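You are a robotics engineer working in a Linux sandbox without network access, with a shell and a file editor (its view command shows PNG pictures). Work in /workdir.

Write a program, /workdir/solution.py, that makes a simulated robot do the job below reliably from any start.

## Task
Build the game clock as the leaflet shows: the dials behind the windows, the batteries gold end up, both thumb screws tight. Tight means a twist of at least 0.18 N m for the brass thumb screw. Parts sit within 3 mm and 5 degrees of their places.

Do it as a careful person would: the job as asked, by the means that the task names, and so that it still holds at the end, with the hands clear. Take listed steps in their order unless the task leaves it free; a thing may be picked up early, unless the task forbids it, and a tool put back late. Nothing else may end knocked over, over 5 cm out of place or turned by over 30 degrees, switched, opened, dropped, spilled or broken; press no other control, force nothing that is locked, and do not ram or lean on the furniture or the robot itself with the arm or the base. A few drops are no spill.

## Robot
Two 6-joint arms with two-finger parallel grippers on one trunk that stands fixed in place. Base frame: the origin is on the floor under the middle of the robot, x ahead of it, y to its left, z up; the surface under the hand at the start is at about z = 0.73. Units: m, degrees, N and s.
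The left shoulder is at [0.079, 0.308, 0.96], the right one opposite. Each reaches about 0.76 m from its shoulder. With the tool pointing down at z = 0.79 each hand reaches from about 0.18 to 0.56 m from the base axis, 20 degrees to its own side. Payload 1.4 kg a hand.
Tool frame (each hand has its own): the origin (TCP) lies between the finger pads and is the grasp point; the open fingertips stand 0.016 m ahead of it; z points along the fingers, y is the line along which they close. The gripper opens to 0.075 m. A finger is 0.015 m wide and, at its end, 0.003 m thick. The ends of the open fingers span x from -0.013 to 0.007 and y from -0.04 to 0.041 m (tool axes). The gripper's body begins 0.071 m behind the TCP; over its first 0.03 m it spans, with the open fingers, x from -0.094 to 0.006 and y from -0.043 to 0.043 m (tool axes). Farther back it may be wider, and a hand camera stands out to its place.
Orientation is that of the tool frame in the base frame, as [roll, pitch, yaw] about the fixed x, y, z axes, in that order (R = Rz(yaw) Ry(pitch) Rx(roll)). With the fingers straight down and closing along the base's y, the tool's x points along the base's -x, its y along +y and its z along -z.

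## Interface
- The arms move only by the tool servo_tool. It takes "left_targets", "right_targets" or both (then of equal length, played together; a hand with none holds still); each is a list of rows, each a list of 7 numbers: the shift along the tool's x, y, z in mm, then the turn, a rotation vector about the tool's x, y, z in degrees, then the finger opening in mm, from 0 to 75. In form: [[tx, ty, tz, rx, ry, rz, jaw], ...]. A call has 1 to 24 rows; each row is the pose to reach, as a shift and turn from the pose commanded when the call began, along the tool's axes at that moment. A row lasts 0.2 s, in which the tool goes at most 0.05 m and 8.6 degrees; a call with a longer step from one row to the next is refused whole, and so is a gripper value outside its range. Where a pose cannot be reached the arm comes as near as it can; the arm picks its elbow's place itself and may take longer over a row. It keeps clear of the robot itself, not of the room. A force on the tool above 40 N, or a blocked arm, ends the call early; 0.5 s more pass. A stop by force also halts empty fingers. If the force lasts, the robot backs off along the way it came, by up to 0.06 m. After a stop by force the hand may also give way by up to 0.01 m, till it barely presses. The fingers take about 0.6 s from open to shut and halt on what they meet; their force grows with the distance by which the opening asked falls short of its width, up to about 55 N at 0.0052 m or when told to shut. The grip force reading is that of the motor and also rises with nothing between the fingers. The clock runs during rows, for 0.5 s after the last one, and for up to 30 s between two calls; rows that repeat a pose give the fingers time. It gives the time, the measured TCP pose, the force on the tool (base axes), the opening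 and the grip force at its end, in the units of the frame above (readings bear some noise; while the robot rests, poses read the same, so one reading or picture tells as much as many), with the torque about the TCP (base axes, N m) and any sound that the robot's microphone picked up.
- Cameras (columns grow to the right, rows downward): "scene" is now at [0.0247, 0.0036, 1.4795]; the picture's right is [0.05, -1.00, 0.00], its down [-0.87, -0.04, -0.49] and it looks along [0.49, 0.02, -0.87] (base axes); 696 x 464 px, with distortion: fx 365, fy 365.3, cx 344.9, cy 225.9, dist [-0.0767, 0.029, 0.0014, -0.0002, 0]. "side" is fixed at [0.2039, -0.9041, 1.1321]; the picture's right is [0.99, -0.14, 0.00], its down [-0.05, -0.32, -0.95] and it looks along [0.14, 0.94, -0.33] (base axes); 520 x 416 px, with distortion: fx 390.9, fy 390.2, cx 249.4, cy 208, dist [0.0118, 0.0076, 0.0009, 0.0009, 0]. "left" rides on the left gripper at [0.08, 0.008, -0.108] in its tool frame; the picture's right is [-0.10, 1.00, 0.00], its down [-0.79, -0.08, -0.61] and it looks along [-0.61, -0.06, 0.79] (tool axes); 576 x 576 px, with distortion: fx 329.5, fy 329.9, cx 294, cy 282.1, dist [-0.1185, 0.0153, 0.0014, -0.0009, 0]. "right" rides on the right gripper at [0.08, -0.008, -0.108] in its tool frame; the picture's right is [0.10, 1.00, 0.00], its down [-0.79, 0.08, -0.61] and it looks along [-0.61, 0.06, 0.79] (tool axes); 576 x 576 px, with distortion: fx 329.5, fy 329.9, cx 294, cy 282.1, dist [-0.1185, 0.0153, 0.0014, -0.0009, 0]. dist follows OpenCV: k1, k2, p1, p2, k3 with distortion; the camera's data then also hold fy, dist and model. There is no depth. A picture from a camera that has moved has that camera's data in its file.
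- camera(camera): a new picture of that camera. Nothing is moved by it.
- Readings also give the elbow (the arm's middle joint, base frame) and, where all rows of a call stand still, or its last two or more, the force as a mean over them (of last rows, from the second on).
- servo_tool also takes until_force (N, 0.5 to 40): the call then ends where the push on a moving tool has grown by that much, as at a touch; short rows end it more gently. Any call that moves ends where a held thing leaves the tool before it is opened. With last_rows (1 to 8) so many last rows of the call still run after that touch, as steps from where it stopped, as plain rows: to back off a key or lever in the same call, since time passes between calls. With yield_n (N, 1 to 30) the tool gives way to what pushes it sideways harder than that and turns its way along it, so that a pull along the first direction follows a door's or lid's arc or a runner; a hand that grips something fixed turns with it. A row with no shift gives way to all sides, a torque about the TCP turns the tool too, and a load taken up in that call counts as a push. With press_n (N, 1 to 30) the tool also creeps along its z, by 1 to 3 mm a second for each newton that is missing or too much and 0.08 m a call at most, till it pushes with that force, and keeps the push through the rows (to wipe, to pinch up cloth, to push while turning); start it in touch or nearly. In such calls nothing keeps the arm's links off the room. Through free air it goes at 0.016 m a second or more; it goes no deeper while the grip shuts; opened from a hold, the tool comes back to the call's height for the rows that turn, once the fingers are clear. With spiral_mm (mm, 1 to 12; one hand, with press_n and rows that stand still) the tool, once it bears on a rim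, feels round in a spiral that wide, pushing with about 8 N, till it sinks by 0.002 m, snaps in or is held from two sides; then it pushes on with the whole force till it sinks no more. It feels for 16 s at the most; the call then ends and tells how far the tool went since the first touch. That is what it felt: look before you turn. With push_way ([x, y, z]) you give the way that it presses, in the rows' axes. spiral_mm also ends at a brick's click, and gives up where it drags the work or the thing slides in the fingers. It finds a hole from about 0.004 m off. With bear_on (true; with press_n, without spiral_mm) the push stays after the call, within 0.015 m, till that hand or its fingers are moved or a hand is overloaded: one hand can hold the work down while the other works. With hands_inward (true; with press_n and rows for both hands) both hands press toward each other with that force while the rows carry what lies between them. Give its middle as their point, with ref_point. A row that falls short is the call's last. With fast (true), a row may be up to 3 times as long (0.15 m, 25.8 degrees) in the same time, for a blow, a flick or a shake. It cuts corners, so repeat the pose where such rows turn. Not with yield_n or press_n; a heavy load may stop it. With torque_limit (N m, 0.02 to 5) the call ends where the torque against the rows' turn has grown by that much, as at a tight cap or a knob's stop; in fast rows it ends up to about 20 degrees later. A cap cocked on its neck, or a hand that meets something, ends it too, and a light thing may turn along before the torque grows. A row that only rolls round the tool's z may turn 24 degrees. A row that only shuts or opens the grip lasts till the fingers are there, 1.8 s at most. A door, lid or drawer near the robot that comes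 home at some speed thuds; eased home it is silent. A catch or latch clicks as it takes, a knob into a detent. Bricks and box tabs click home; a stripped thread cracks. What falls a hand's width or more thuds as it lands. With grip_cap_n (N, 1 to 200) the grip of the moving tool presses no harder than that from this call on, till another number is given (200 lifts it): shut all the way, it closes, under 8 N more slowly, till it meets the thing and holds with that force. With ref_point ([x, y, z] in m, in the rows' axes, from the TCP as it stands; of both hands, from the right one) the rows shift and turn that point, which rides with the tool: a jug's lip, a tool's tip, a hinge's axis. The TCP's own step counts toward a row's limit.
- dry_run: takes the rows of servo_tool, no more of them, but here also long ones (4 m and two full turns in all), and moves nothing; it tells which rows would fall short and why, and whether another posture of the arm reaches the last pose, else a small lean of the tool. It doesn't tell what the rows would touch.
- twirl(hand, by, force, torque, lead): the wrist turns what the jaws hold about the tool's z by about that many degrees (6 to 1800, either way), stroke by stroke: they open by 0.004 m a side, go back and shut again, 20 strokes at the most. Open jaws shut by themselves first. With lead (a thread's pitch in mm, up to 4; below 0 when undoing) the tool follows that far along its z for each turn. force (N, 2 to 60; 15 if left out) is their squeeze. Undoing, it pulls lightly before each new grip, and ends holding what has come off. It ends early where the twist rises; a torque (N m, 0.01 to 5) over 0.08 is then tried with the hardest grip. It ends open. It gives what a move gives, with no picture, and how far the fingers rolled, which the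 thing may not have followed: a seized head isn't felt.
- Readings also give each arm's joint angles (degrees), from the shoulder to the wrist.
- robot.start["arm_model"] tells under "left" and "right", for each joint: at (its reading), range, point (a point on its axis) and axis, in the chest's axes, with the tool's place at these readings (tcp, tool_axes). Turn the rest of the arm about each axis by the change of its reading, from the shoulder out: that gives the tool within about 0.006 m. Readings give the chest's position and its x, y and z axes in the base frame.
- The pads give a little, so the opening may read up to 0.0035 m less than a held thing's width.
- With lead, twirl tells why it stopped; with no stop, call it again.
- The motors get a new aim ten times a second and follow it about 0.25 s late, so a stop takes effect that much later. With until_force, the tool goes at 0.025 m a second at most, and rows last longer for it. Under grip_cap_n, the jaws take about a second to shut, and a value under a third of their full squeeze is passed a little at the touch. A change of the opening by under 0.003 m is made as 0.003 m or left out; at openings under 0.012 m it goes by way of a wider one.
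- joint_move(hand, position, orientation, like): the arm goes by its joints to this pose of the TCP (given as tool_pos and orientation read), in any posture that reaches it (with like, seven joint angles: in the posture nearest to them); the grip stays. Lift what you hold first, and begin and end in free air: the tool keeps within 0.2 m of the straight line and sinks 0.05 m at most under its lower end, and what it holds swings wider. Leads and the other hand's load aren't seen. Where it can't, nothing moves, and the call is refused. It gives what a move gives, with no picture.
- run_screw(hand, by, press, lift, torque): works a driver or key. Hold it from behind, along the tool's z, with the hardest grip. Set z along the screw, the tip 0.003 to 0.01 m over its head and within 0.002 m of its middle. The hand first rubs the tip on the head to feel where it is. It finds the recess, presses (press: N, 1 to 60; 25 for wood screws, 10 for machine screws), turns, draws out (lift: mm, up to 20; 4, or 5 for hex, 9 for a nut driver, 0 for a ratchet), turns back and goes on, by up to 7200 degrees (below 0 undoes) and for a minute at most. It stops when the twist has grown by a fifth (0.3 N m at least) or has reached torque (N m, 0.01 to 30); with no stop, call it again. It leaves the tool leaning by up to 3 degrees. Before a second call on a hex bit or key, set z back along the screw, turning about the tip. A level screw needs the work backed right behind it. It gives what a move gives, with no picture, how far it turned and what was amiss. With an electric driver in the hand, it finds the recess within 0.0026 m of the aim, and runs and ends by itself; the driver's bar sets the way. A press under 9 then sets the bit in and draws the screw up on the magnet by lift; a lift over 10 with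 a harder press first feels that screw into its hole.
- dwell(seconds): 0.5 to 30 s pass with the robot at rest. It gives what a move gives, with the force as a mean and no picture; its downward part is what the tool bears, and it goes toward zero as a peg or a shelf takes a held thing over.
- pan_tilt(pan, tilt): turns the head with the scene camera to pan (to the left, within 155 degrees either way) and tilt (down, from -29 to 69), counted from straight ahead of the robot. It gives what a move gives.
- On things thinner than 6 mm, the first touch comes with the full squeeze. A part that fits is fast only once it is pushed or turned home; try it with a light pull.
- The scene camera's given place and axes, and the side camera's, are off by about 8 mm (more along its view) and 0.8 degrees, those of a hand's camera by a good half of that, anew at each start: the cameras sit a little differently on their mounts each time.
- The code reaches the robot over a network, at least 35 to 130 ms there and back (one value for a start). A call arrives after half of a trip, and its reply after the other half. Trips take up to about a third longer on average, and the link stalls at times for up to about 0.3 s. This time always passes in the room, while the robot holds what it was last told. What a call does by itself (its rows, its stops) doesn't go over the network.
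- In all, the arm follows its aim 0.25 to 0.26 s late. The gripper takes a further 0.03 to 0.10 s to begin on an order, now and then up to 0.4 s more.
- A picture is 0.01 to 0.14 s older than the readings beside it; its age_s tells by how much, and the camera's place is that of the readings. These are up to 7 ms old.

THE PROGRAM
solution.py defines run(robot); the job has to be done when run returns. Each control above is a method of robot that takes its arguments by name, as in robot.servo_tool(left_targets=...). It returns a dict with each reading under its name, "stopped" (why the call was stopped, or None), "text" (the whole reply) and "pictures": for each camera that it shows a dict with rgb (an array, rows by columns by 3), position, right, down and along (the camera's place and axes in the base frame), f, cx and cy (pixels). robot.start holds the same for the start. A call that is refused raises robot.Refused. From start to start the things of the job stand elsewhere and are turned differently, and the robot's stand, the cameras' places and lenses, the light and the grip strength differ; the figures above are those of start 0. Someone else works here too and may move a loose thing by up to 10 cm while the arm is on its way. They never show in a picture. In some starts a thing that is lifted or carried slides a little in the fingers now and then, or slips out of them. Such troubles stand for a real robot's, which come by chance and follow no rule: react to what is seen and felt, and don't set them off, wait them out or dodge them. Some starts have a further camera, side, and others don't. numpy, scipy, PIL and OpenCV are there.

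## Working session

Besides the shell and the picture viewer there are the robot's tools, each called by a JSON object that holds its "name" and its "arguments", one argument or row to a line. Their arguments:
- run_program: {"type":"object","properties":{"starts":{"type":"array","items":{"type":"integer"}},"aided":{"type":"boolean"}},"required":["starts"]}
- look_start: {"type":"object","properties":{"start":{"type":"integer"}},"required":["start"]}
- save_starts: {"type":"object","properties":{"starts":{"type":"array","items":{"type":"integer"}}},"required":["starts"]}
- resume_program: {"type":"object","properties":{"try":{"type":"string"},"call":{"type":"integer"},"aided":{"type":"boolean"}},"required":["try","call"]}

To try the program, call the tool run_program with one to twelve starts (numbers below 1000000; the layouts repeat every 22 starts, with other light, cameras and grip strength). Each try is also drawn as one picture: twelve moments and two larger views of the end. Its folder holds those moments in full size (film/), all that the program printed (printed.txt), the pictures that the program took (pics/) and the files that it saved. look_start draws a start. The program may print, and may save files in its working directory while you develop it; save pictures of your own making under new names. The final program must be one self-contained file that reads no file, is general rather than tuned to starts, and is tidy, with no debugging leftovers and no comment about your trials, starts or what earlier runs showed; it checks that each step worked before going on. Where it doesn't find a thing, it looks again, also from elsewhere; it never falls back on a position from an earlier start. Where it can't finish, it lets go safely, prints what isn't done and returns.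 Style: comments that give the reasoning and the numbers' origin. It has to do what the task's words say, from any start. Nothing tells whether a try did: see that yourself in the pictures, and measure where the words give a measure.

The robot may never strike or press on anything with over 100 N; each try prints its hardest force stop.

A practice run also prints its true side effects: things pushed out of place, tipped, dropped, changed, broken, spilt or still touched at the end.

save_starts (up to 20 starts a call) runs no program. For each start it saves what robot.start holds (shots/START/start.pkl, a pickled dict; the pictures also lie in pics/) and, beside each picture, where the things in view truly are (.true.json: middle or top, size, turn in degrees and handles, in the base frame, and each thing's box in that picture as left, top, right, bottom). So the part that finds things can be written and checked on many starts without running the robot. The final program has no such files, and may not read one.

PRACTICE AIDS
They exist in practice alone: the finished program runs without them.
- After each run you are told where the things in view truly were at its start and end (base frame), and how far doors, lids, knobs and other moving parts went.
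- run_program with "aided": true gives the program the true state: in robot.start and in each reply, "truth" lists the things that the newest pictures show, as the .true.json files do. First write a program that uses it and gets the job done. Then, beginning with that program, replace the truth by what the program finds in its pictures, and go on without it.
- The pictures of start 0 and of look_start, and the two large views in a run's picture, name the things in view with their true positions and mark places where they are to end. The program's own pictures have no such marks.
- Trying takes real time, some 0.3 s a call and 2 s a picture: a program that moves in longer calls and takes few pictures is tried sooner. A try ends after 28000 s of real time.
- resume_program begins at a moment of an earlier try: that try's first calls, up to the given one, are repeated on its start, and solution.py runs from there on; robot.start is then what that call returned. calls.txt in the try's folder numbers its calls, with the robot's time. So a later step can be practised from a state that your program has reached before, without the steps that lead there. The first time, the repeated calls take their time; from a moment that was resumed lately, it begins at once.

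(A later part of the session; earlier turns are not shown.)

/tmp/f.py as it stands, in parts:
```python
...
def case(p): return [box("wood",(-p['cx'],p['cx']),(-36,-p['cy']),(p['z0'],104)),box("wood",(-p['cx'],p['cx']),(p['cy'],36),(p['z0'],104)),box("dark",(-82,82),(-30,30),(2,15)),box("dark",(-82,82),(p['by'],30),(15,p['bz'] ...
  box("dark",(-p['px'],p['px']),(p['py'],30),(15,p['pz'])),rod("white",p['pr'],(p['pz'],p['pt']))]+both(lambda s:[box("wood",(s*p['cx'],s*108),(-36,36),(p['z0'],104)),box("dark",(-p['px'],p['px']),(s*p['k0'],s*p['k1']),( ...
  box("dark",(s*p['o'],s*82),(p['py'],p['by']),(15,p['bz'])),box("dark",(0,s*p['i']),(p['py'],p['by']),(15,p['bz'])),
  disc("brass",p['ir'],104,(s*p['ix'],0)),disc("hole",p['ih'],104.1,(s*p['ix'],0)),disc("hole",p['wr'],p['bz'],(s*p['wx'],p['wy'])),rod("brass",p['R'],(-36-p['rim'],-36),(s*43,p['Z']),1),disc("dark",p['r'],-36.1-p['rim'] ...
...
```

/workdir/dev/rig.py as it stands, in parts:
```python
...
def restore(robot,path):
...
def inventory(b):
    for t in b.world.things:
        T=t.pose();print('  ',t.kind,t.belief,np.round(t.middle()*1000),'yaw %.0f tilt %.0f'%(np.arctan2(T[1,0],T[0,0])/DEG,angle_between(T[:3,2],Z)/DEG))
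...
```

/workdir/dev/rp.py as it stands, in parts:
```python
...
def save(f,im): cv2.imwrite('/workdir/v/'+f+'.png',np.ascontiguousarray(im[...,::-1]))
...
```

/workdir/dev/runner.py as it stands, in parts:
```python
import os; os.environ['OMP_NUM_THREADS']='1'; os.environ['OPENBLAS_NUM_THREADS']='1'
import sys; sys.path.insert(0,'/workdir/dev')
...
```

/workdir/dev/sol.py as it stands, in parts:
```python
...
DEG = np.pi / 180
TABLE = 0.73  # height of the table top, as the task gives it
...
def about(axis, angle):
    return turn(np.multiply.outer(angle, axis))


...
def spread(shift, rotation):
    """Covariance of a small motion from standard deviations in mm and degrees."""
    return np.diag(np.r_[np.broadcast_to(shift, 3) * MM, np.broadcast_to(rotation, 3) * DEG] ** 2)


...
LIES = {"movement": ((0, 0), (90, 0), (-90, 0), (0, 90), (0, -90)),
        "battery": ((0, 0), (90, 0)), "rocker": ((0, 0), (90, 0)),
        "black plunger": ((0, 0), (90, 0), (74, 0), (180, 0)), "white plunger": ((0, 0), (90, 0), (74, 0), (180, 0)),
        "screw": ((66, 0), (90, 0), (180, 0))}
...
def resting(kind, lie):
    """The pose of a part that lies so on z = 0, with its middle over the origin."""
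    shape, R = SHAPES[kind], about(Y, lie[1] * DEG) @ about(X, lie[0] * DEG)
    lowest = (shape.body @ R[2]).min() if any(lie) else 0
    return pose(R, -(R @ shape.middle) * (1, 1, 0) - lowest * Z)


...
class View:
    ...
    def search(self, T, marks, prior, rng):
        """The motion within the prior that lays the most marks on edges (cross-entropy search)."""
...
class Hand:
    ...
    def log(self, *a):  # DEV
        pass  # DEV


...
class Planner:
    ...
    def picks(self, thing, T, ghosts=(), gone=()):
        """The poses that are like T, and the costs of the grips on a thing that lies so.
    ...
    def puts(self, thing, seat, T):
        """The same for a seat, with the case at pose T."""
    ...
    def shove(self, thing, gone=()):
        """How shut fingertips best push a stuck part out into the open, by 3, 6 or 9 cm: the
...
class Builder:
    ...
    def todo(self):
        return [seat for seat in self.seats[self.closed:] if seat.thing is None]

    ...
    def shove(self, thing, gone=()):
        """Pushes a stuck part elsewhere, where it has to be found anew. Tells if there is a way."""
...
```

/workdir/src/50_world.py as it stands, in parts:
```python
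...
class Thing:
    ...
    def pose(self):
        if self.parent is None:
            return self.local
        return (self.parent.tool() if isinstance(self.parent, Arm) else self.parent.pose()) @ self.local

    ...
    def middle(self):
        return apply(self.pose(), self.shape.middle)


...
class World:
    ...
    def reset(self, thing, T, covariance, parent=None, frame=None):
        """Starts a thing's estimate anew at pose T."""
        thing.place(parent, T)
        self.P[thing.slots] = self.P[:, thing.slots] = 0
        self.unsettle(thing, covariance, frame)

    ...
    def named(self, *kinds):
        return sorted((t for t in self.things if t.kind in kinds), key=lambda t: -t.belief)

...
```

```bash
cd /workdir; python - <<'E'
from PIL import Image, ImageDraw
import glob,os
fs=sorted(glob.glob('runs/058_start243/pics/*.png'))[-36:]
W=320
im=Image.new('RGB',(W*6,W*6))
for i,f in enumerate(fs):
    a=Image.open(f).resize((W,W)); ImageDraw.Draw(a).text((4,4),os.path.basename(f),fill='yellow'); im.paste(a,(i%6*W,i//6*W))
im.save('v/a.png')
E
sed -n 1,113p src/35_parts.py; cat dev/rig.py; tail -45 runs/058_start243/calls.txt | tr '\n' ';'
```

```text
# ---------------------------------------------------------------------------------- parts
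# Drawings in mm, measured in close pictures. Each part stands upright on z = 0, with x along
# it; windows and dials face -y.

def both(make):
    return make(-1) + make(1)


def plunger(colour):
    """The head's rim is rounded, so from most sides it shows a little smaller than it is."""
    return [rod(colour, 11.8, (27, 38.5)), rod("stem", 3.6, (0, 27))]


def windows():
    return both(lambda s: [rod("bezel", 30.5, (-37, -36), (s * 43, 48.2), 1),
                           disc("steel", 27.6, -37, (s * 43, 48.2), 1)])


def fittings(level):
    """Handle, bushes and screw holes on the top's face, which lies at this level. The brass
    shows its colour only from above; its sides mirror the wood."""
    return [box("steel", (-16.5, 16.5), (-6.5, 6.5), (level, level + 16.4)),
            box("brass", (-16.5, 16.5), (-6.5, 6.5), (level + 16.4, level + 16.6))] + both(
        lambda s: [rod("steel", 8.1, (level, level + 8.1), (s * 43, 0)),
                   rod("brass", 8.1, (level + 8.1, level + 8.3), (s * 43, 0)),
                   disc("hole", 4, level + 8.3, (s * 43, 0)), disc("hole", 3.6, level, (s * 95, 0))])


DRAWINGS = {
    "case": [box("wood", (-82, 82), (-36, -30), (2, 104)), box("wood", (-82, 82), (30, 36), (2, 104)),
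             box("dark", (-82, 82), (-30, 30), (2.5, 16)), box("dark", (-82, 82), (5.5, 30), (16, 74)),
             box("dark", (-10.4, 10.4), (-26, 5.5), (16, 74)), box("dark", (-6, 6), (-26, 30), (74, 92)),
             rod("steel", 1.7, (92, 102))] + windows()
    + both(lambda s: [box("wood", (s * 82, s * 108), (-36, 36), (2, 104)),
                      box("dark", (s * 75.6, s * 82), (-26, 5.5), (16, 74)),
                      box("dark", (-6, 6), (s * 7, s * 9.3), (92, 96.5)),
                      disc("brass", 5.7, 104, (s * 95, 0)), disc("hole", 2.7, 104.1, (s * 95, 0)),
                      disc("hole", 7.3, 74, (s * 43, 19.3))]),
    "closed case": [box("wood", (-108, 108), (-36, 36), (2, 110.4))] + windows() + fittings(110.4),
    "pane": [box("glass", (-81, 81), (-1.5, 1.5), (0, 86))],
    "movement": [box("dark", (-32, 32), (-14.6, 14.8), (0, 64)),
                 box("white", (-32, 32), (-14.8, -14.6), (0, 64)), box("red", (-6.9, 6.9), (5, 14.8), (64, 76))],
    "battery": [rod("blue", 6.8, (0, 34.7)), rod("brass", 6.8, (34.7, 48.7)), rod("white", 2.6, (48.7, 50))],
    "rocker": [box("orange", (-55, 55), (-6.1, 6.1), (0, 8)), disc("hole", 2.2, 8), disc("hole", 2.2, 0)],
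    "top": [box("wood", (-108, 108), (-36, 36), (6, 12.4))] + fittings(12.4)
    + both(lambda s: [box("wood", (s * 72, s * 80), (-28, 28), (0, 6))]),
    "black plunger": plunger("dark"),
    "white plunger": plunger("white"),
    "screw": [rod("brass", 11.8, (21, 31)), rod("brass", 6.7, (16, 21)), rod("thread", 2.4, (0, 16))],
    "holder": [box("pine", (-80, 80), (-25, 25), (0, 22))],
    "rocker rest": [box("pine", (-50, 50), (-20, 20), (0, 2))]
    + both(lambda s: [box("pine", (s * 36, s * 44), (-20, 20), (2, 12))]),
    "pane holder": [box("pine", (-95, 95), (-25, 25), (0, 20)),
                    box("slot", (-82, 82), (-2, 2), (19.9, 20.1), solid=False)],
}
SHAPES = {kind: Shape(pieces) for kind, pieces in DRAWINGS.items()}
ROUND = ("battery", "black plunger", "white plunger", "screw")
STEMMED = [SHAPES[kind] for kind in ROUND[1:]]  # their first piece is the head, the last the stem
DOMED, DOME = STEMMED[:2], 1.5 * MM  # a plunger's head shows so much taller when seen side-on
HALF_TURN = pose(about(Z, np.pi))

# The colour by which each kind is first noticed, large and sure kinds before small ones.
SIGNS = {"wood": ("case", "closed case", "top"), "pine": ("pane holder", "holder", "rocker rest"),
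         "red": ("movement",), "orange": ("rocker",), "blue": ("battery",), "brass": ("screw", "battery"),
         "white": ("white plunger",), "dark": ("black plunger",)}

# How things can lie: turned about their x and y by so many degrees. A screw or a plunger on
# its side rests on its head like a wheel, or leans on that and on its tip.
LIES = {"movement": ((0, 0), (90, 0), (-90, 0), (0, 90), (0, -90)),
        "battery": ((0, 0), (90, 0)), "rocker": ((0, 0), (90, 0)),
        "black plunger": ((0, 0), (90, 0), (74, 0), (180, 0)), "white plunger": ((0, 0), (90, 0), (74, 0), (180, 0)),
        "screw": ((66, 0), (90, 0), (180, 0))}


def alike(kind, T):
    """The poses in which a part at T is just the same."""
    if kind in ROUND:
        # Counted from the one whose y is level, the line along which a lying part is gripped.
        level = T @ pose(about(Z, np.arctan2(T[2, 1], T[2, 0]) * (abs(T[2, 2]) < 0.999)))
        return level @ pose(about(Z, np.arange(24) * 15 * DEG))
    if kind == "rocker":
        over = pose(about(X, np.pi), 8 * MM * Z)
        return T @ np.array([np.eye(4), HALF_TURN, over, HALF_TURN @ over])
    return T @ np.array([np.eye(4), HALF_TURN][:1 + (kind in ("pane", "top"))])


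def like(kind, T, wanted):
    """Of the poses that are like T, the one that is turned most nearly as the wanted one."""
    if kind in ROUND:
        return pose(swing(wanted[:3, 2], T[:3, 2]) @ wanted[:3, :3], T[:3, 3])
    poses = alike(kind, T)
    return poses[norm(gap(poses, wanted)[:, 3:]).argmin()]


def end_for_end(shape, T):
    """The pose of a screw or plunger with its head in the same place, and its stem the other way."""
    head = apply(T, shape.centre[0])
    return pose(p=head) @ HALF_TURN @ pose(p=-head) @ T


def level_stem(shape, T):
    return shape in STEMMED and abs(T[2, 2]) < 0.5


def resting(kind, lie):
    """The pose of a part that lies so on z = 0, with its middle over the origin."""
    shape, R = SHAPES[kind], about(Y, lie[1] * DEG) @ about(X, lie[0] * DEG)
    lowest = (shape.body @ R[2]).min() if any(lie) else 0
    return pose(R, -(R @ shape.middle) * (1, 1, 0) - lowest * Z)


RESTING = {kind: [resting(kind, lie) for lie in LIES.get(kind, [(0, 0)])] for kind in SHAPES}

"""development wrapper: logs everything for replay, saves checkpoints for resume_program"""
import sys,pickle,time,cv2,numpy as np,traceback,glob,os
sys.path.insert(0,'/workdir/dev')
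import sol
from sol import *
np.set_printoptions(precision=2,suppress=True,linewidth=200)
LOG=open('rec.pkl','wb')
def rec(*a): pickle.dump(a,LOG);LOG.flush()
def hlog(self,what,*a):
    if what=='read': rec('read',{k:v for k,v in a[0].items() if k!='pictures'})
    elif what=='look':
        p=dict(a[0]);p['rgb']=cv2.imencode('.png',p['rgb'])[1];rec('look',self.arm.name,p,[x.side.copy() for x in self.world.arms],pickle.dumps((self.world.arms,self.world.things,self.world.P[:72+6*26,:72+6*26].astype(float),self.world.pictures,self.world.case,self.world.sought)))
    else: rec(what,self.arm.name,*a)
Hand.log=hlog
class Counted:
    def __init__(s,robot,n=0): s.robot,s.n,s.start,s.Refused=robot,n,robot.start,robot.Refused
    def __getattr__(s,k):
        def f(**kw):
            s.n+=1;return getattr(s.robot,k)(**kw)
        return f
def checkpoint(b,name):
    r=b.hands[0].robot
    for h in b.hands: h.robot=None;h.reply={k:v for k,v in h.reply.items() if k!='pictures'}
    pickle.dump((b,r.n),open('c%d.pkl'%r.n,'wb'));print('== %s | call %d look %d t %.0f cpu %.0f'%(name,r.n,b.world.pictures,b.active.reply['time_s'],time.process_time()))
    for h in b.hands: h.robot=r
Builder.mark=checkpoint
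def restore(robot,path):
    b,n=pickle.load(open(path,'rb'));r=Counted(robot,n) if robot else None
    for h in b.hands: h.robot=r
    for t in b.world.things:
        t.shape=SHAPES[t.kind]
        t.jarred=getattr(t,'jarred',True)
        if not hasattr(t,'speed'): t.speed,t.track=np.zeros(3),None
    if not hasattr(b.world,'time'): b.world.time=max(h.reply['time_s'] for h in b.hands)
    if not hasattr(b,'placed'): b.placed=b.world.case is not None and b.site is None
    res=getattr(b.planner,'reserved',[]);old=b.seats;b.planner=Planner(b.world,b.hands);b.seats=b.planner.seats
    for s,o in zip(b.seats,old): s.thing,s.twist,s.entered=o.thing,o.twist,getattr(o,'entered',False)
    for h in b.hands: h.balks=getattr(h,'balks',0);h.snags=getattr(h,'snags',0);h.gripped=getattr(h,'gripped',h.held() and h.held().local)
    b.home=getattr(b,'home',None);b.hauls=getattr(b,'hauls',0);b.planner.reserved=res;b.vain=getattr(b,'vain',0);b.scout.lure=getattr(b.scout,'lure',1.);b.shoves=getattr(b,'shoves',4);b.world.astray=set();b.world.excused=getattr(b.world,'excused',None) or []
    return b
def begin(robot):
    rec('start',robot.start)
    return Builder(Counted(robot))
def inventory(b):
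    for t in b.world.things:
        T=t.pose();print('  ',t.kind,t.belief,np.round(t.middle()*1000),'yaw %.0f tilt %.0f'%(np.arctan2(T[1,0],T[0,0])/DEG,angle_between(T[:3,2],Z)/DEG))
def quiet(f):
    def g(*a):
        out=sys.stdout;sys.stdout=open('log.txt','w',buffering=1)
        try: f(*a)
        except Exception: traceback.print_exc(file=sys.stdout);print('CRASH')
        sys.stdout=out;L=open('log.txt').read().splitlines();T={}
        for l in L:
            if l.startswith(('Trouble','Giving','The ','CRASH')): T[l[:90]]=T.get(l[:90],0)+1
        print(' | '.join('%dx %s'%(n,l.replace('Trouble: ','')) for l,n in T.items())[:600])
    return g
@quiet
def whole(robot):
    b=begin(robot);b.attempt(b.survey);inventory(b);b.build();b.finish();checkpoint(b,'end')
@quiet
def onward(robot,path):
    b=restore(robot,path);b.build();b.finish();checkpoint(b,'end')
@quiet
def some(robot,table):
    """table: (checkpoint, number of moves); the one whose time matches is taken"""
    def when(p): return max(h.reply['time_s'] for h in pickle.load(open(p,'rb'))[0].hands)
    path,n=min(((f'/workdir/runs/{p}.pkl',n) for p,n in table),key=lambda e:abs(when(e[0])-robot.start['time_s']))
    print(path,when(path),robot.start['time_s']);b=restore(robot,path)
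    for _ in range(n):
        name,move=b.next_step()
        if not name: break
        b.mark(name);b.attempt(move)
    checkpoint(b,'end');print('The last:',b.next_step()[0])
@quiet
def until(robot,n):
    b=begin(robot);b.attempt(b.survey);inventory(b);step=b.next_step
    b.next_step=lambda:(None,None) if b.seats[n].thing else step()
    del b.next_step
    Builder._step=Builder.next_step;Builder.next_step=lambda s:(None,None) if s.seats[n].thing else s._step()
    b.build();checkpoint(b,'end')
303 608.5 s servo_tool;304 609.3 s joint_move;305 609.4 s camera;306 630.5 s servo_tool;307 633.5 s servo_tool;308 634.3 s joint_move;309 634.4 s camera;310 656.0 s servo_tool;311 659.0 s servo_tool;312 659.8 s joint_move;313 659.9 s camera;314 681.5 s servo_tool;315 684.5 s servo_tool;316 685.2 s joint_move;317 685.3 s camera;318 707.0 s servo_tool;319 710.0 s servo_tool;320 710.8 s joint_move;321 710.9 s camera;322 731.3 s servo_tool;323 734.2 s servo_tool;324 735.0 s joint_move;325 735.1 s camera;326 755.6 s servo_tool;327 758.5 s servo_tool;328 759.4 s joint_move;329 759.5 s camera;330 779.1 s servo_tool;331 782.1 s servo_tool;332 782.9 s joint_move;333 783.0 s camera;334 804.0 s servo_tool;335 807.0 s servo_tool;336 807.8 s joint_move;337 807.9 s camera;338 830.2 s servo_tool;339 833.2 s servo_tool;340 834.0 s joint_move;341 834.1 s camera;342 856.7 s servo_tool;343 859.6 s servo_tool;344 860.4 s joint_move;345 860.5 s camera;346 864.7 s servo_tool;347 865.5 s joint_move;
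```

View /workdir/v/a.png

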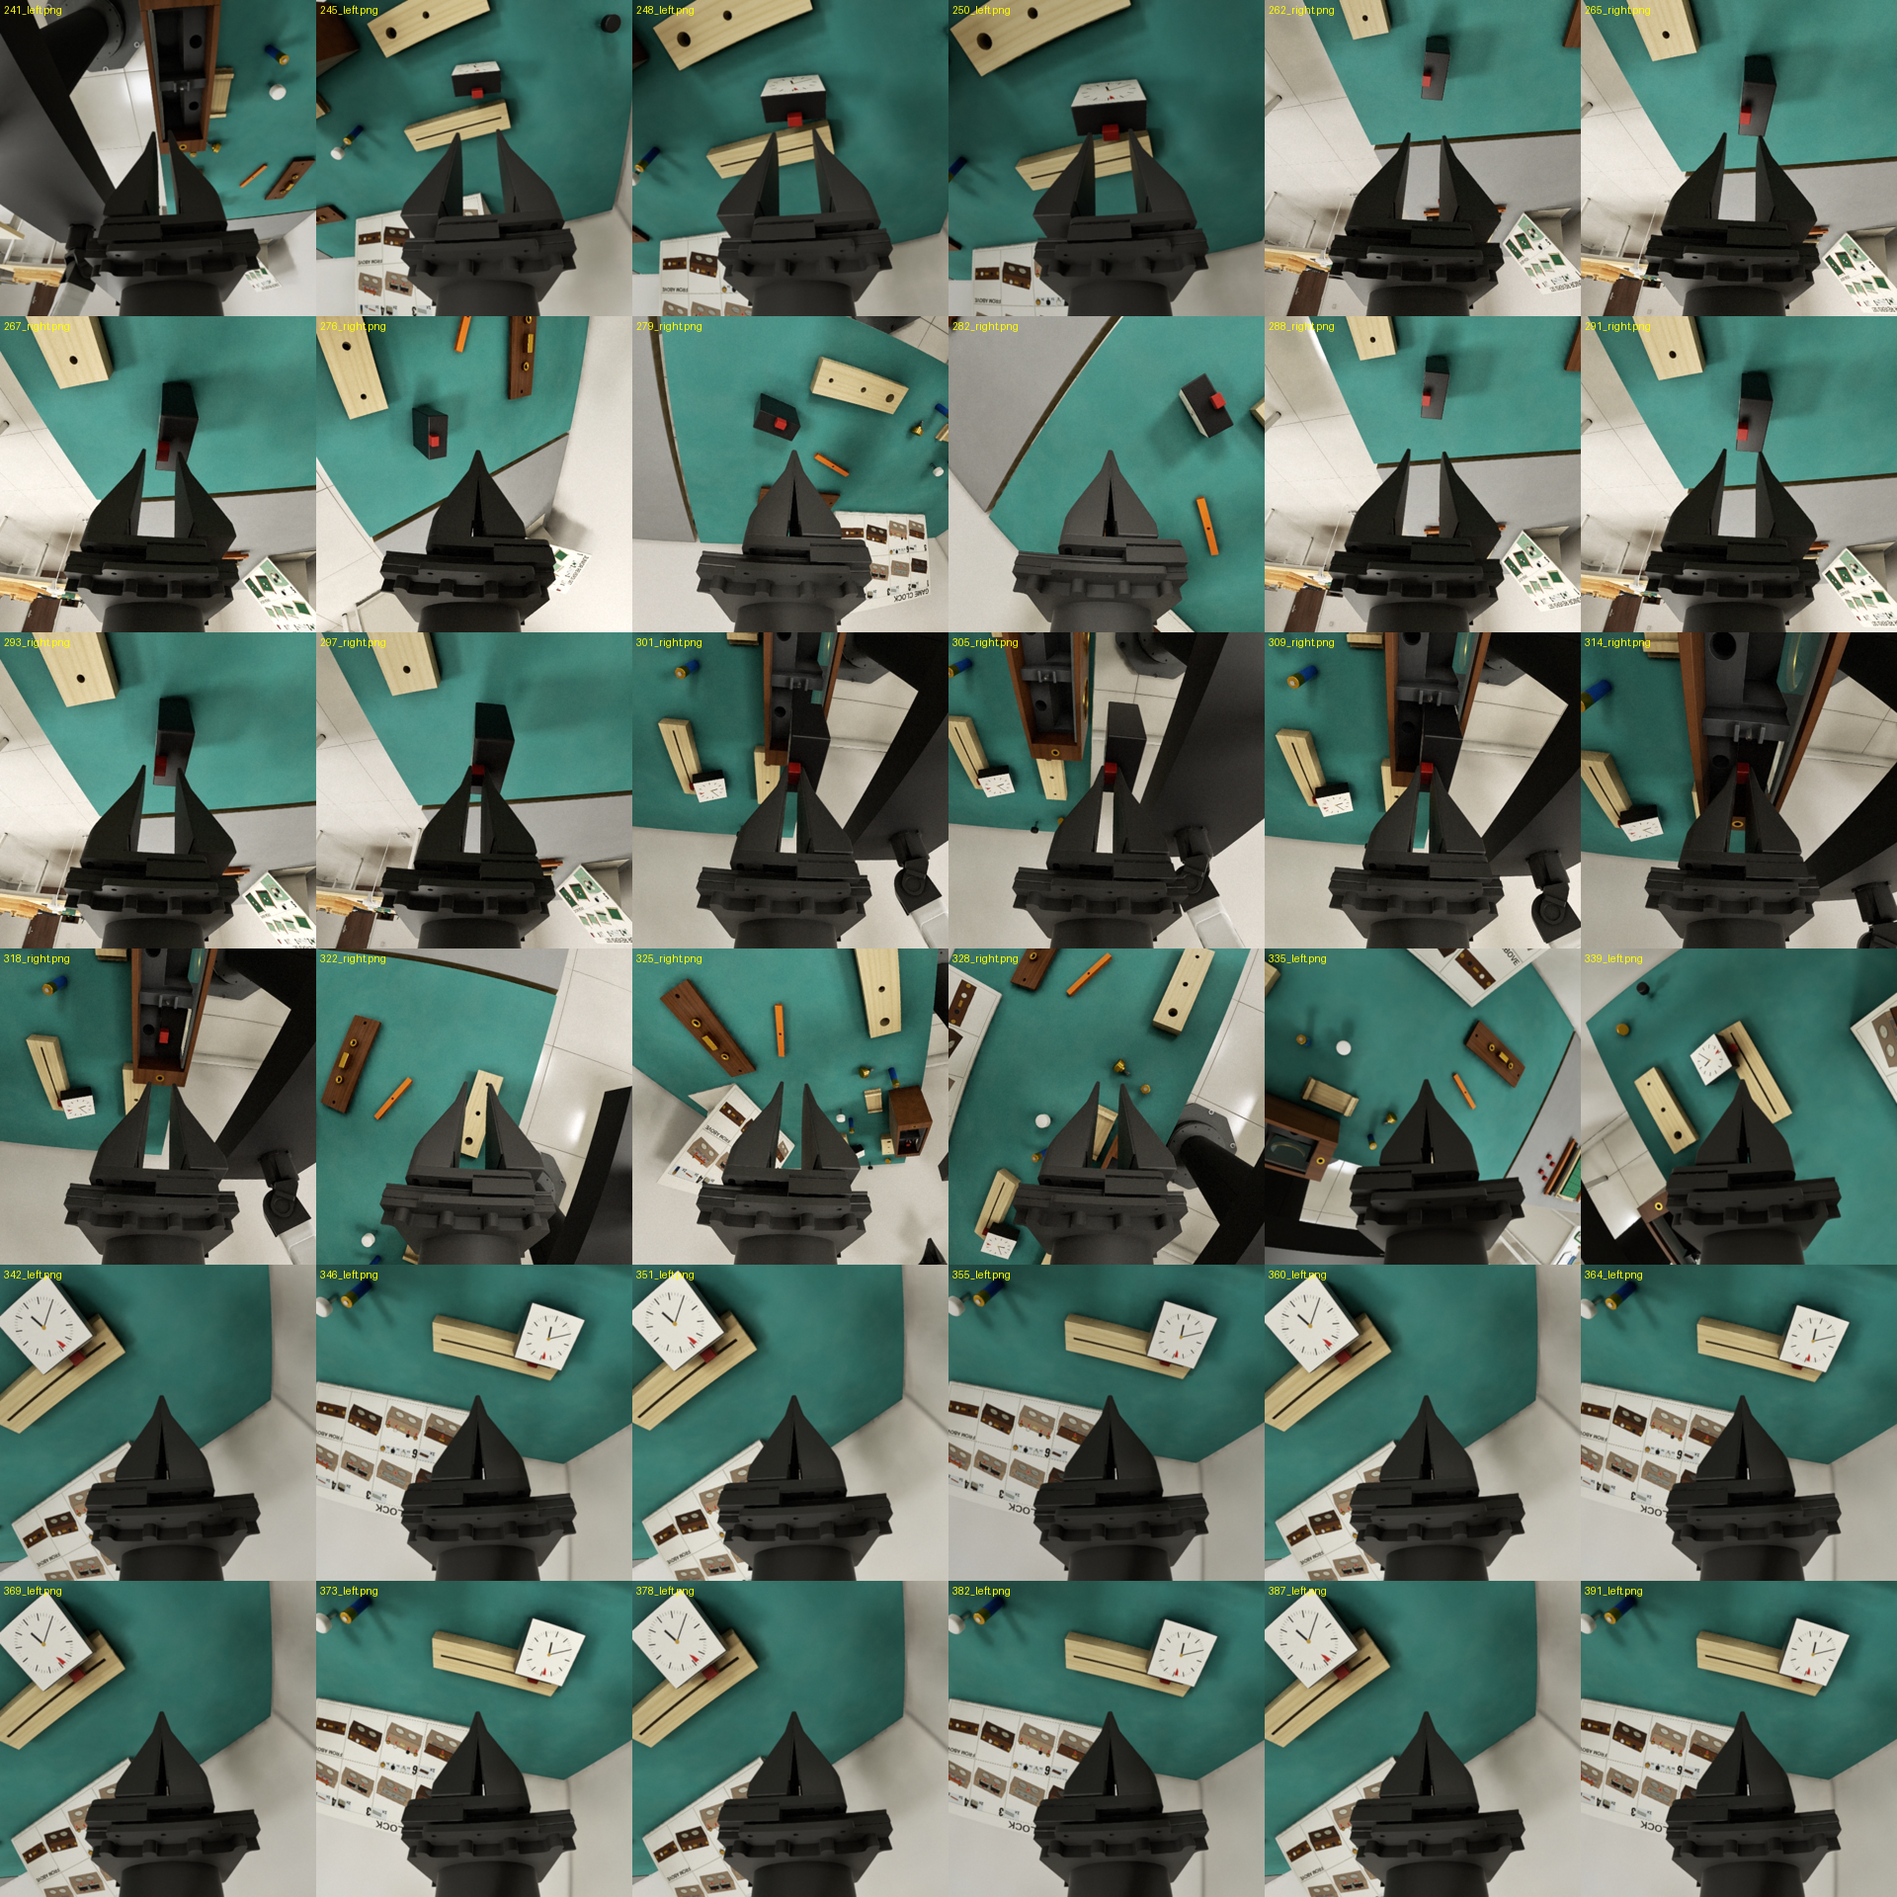

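```bash
cd /workdir/dev; grep -n "^==" ../runs/054_start221/log.txt | head -20; cat > t11.py <<'E'
import os; os.environ['OMP_NUM_THREADS']='1'; os.environ['OPENBLAS_NUM_THREADS']='1'
from rig import *
import re
L=[l for l in open('../runs/054_start221/log.txt') if l.startswith('== the movement')]
n=re.search(r'call (\d+)',L[0]).group(1)
b=restore(None,f'../runs/054_start221/c{n}.pkl');inventory(b)
w=b.world;p=b.planner
m=[t for t in w.named('movement') if t.middle()[1]>0][0]
seat=b.todo()[0]
def place(R,c):
    T=pose(R,np.array(c)-R@m.shape.middle);w.reset(m,T,spread(1,1))
def test(name):
    t0=time.time()
    poses,costs=p.picks(m,m.pose())
    g=p.grips['movement']
    ok=np.isfinite(costs).any((0,1))
    plan=p.plan(m,*p.puts(m,seat,w.case.pose()))
    print(name,'picks',ok.sum(),sorted(set(np.round(g.width[ok]*1000,1).tolist())),'plan %.1f'%plan[0],plan[1].end,plan[1].width,np.round(plan[1].goal[2,:3],2),'t %.1f'%(time.time()-t0))
place(about(Z,-94*DEG)@about(X,-68*DEG),(0.495,0.289,0.758));print(m.pose());test('leaning');print(p.shove(m) is not None)
for lie in LIES['movement']:
  for yaw in (0,90,180,270):
    T=pose(about(Z,yaw*DEG),(0.42,0.40,TABLE))@resting('movement',lie);w.reset(m,T,spread(1,1));test(f'{lie} {yaw}')
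E
python t11.py
```

```text
19:== finding the case | call 67 look 18 t 126 cpu 24
21:== choosing its place | call 67 look 18 t 126 cpu 24
23:== moving the case | call 67 look 18 t 126 cpu 41
36:== moving the case | call 93 look 24 t 189 cpu 47
48:== the pane (part 1) | call 120 look 30 t 236 cpu 51
73:== the movement (part 2) | call 157 look 38 t 302 cpu 60
92:== the movement (part 3) | call 185 look 46 t 347 cpu 64
110:== the rocker (part 4) | call 220 look 55 t 409 cpu 69
125:== the battery (part 5) | call 244 look 63 t 444 cpu 73
137:== the battery (part 5) | call 268 look 67 t 484 cpu 77
152:== the battery (part 6) | call 293 look 75 t 528 cpu 83
167:== the top (part 7) | call 319 look 83 t 573 cpu 91
181:== the top (part 7) | call 344 look 89 t 613 cpu 93
197:== the black plunger (part 8) | call 373 look 98 t 653 cpu 97
213:== the white plunger (part 9) | call 401 look 106 t 700 cpu 101
230:== the screw (part 10) | call 428 look 114 t 744 cpu 107
244:== the screw (part 11) | call 453 look 122 t 783 cpu 110
303:== the screw (part 11) | call 530 look 139 t 917 cpu 118
361:== putting down the screw | call 599 look 153 t 1042 cpu 124
366:== the screw (part 11) | call 609 look 155 t 1063 cpu 126
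   holder 4 [360. 271. 741.] yaw 90 tilt 0
   pane holder 4 [537. 238. 740.] yaw 85 tilt 0
   pane 4 [284.  39. 785.] yaw -89 tilt 0
   battery 4 [470.  49. 755.] yaw 20 tilt 0
   screw 4 [340. 480. 739.] yaw -54 tilt 66
   white plunger 4 [490. -13. 749.] yaw -41 tilt 0
   black plunger 4 [449. 503. 749.] yaw -6 tilt 0
   top 4 [ 668. -348.  745.] yaw -92 tilt 0
   holder 4 [ 359. -331.  741.] yaw 90 tilt 0
   rocker rest 4 [395. -30. 736.] yaw 90 tilt 0
   movement 4 [ 437. -463.  768.] yaw 76 tilt 0
   rocker 4 [ 538. -304.  734.] yaw -114 tilt 0
   battery 4 [ 348. -138.  755.] yaw 3 tilt 0
   screw 4 [ 399. -157.  738.] yaw 74 tilt 66
   movement 4 [461. 305. 768.] yaw -104 tilt 0
   case 4 [311.  39. 783.] yaw -90 tilt 0
[[-0.07  0.37  0.92  0.46]
 [-1.   -0.03 -0.06  0.29]
 [ 0.   -0.93  0.37  0.74]
 [ 0.    0.    0.    1.  ]]
leaning picks 12 [64.0] plan inf 0 0.013800000000000002 [ 0. -0.  1.] t 9.2
True
(0, 0) 0 picks 112 [9.8, 13.8, 29.6, 64.0] plan 0.0 0 0.013800000000000002 [ 0. -0.  1.] t 0.3
(0, 0) 90 picks 142 [9.8, 13.8, 29.6, 64.0] plan 0.3 0 0.009800000000000001 [ 0. -0.  1.] t 0.3
(0, 0) 180 picks 112 [9.8, 13.8, 29.6, 64.0] plan 0.0 0 0.013800000000000002 [ 0. -0.  1.] t 0.3
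(0, 0) 270 picks 142 [9.8, 13.8, 29.6, 64.0] plan 0.0 0 0.013800000000000002 [ 0. -0.  1.] t 0.4
(90, 0) 0 picks 28 [13.8, 64.0] plan 4.8 None 0.013800000000000002 [0. 0. 1.] t 1.8
(90, 0) 90 picks 16 [64.0] plan 12.2 None 0.064 [0. 1. 0.] t 1.4
(90, 0) 180 picks 25 [64.0] plan 12.1 None 0.064 [0. 1. 0.] t 1.4
(90, 0) 270 picks 19 [13.8, 64.0] plan 4.5 None 0.013800000000000002 [0. 0. 1.] t 1.8
(-90, 0) 0 picks 25 [64.0] plan 13.3 None 0.064 [ 0. -1.  0.] t 1.5
(-90, 0) 90 picks 18 [64.0] plan 6.2 None 0.064 [0. 0. 1.] t 1.9
(-90, 0) 180 picks 27 [64.0] plan 6.6 None 0.064 [0. 0. 1.] t 2.0
(-90, 0) 270 picks 16 [64.0] plan 13.3 None 0.064 [ 0. -1.  0.] t 1.4
(0, 90) 0 picks 44 [29.6] plan 8.3 None 0.0296 [-1.  0.  0.] t 1.8
(0, 90) 90 picks 80 [29.6] plan 8.5 None 0.0296 [-1.  0.  0.] t 2.3
(0, 90) 180 picks 57 [9.8, 29.6] plan 3.0 0 0.009800000000000001 [ 0. -0.  1.] t 0.2
(0, 90) 270 picks 95 [9.8, 29.6] plan 3.2 0 0.009800000000000001 [ 0. -0.  1.] t 0.3
(0, -90) 0 picks 57 [9.8, 29.6] plan 4.9 None 0.009800000000000001 [0. 0. 1.] t 1.6
(0, -90) 90 picks 95 [9.8, 29.6] plan 5.1 None 0.0296 [0. 0. 1.] t 1.7
(0, -90) 180 picks 44 [29.6] plan 8.4 None 0.0296 [1. 0. 0.] t 1.8
(0, -90) 270 picks 80 [29.6] plan 11.0 None 0.0296 [1. 0. 0.] t 1.5
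```

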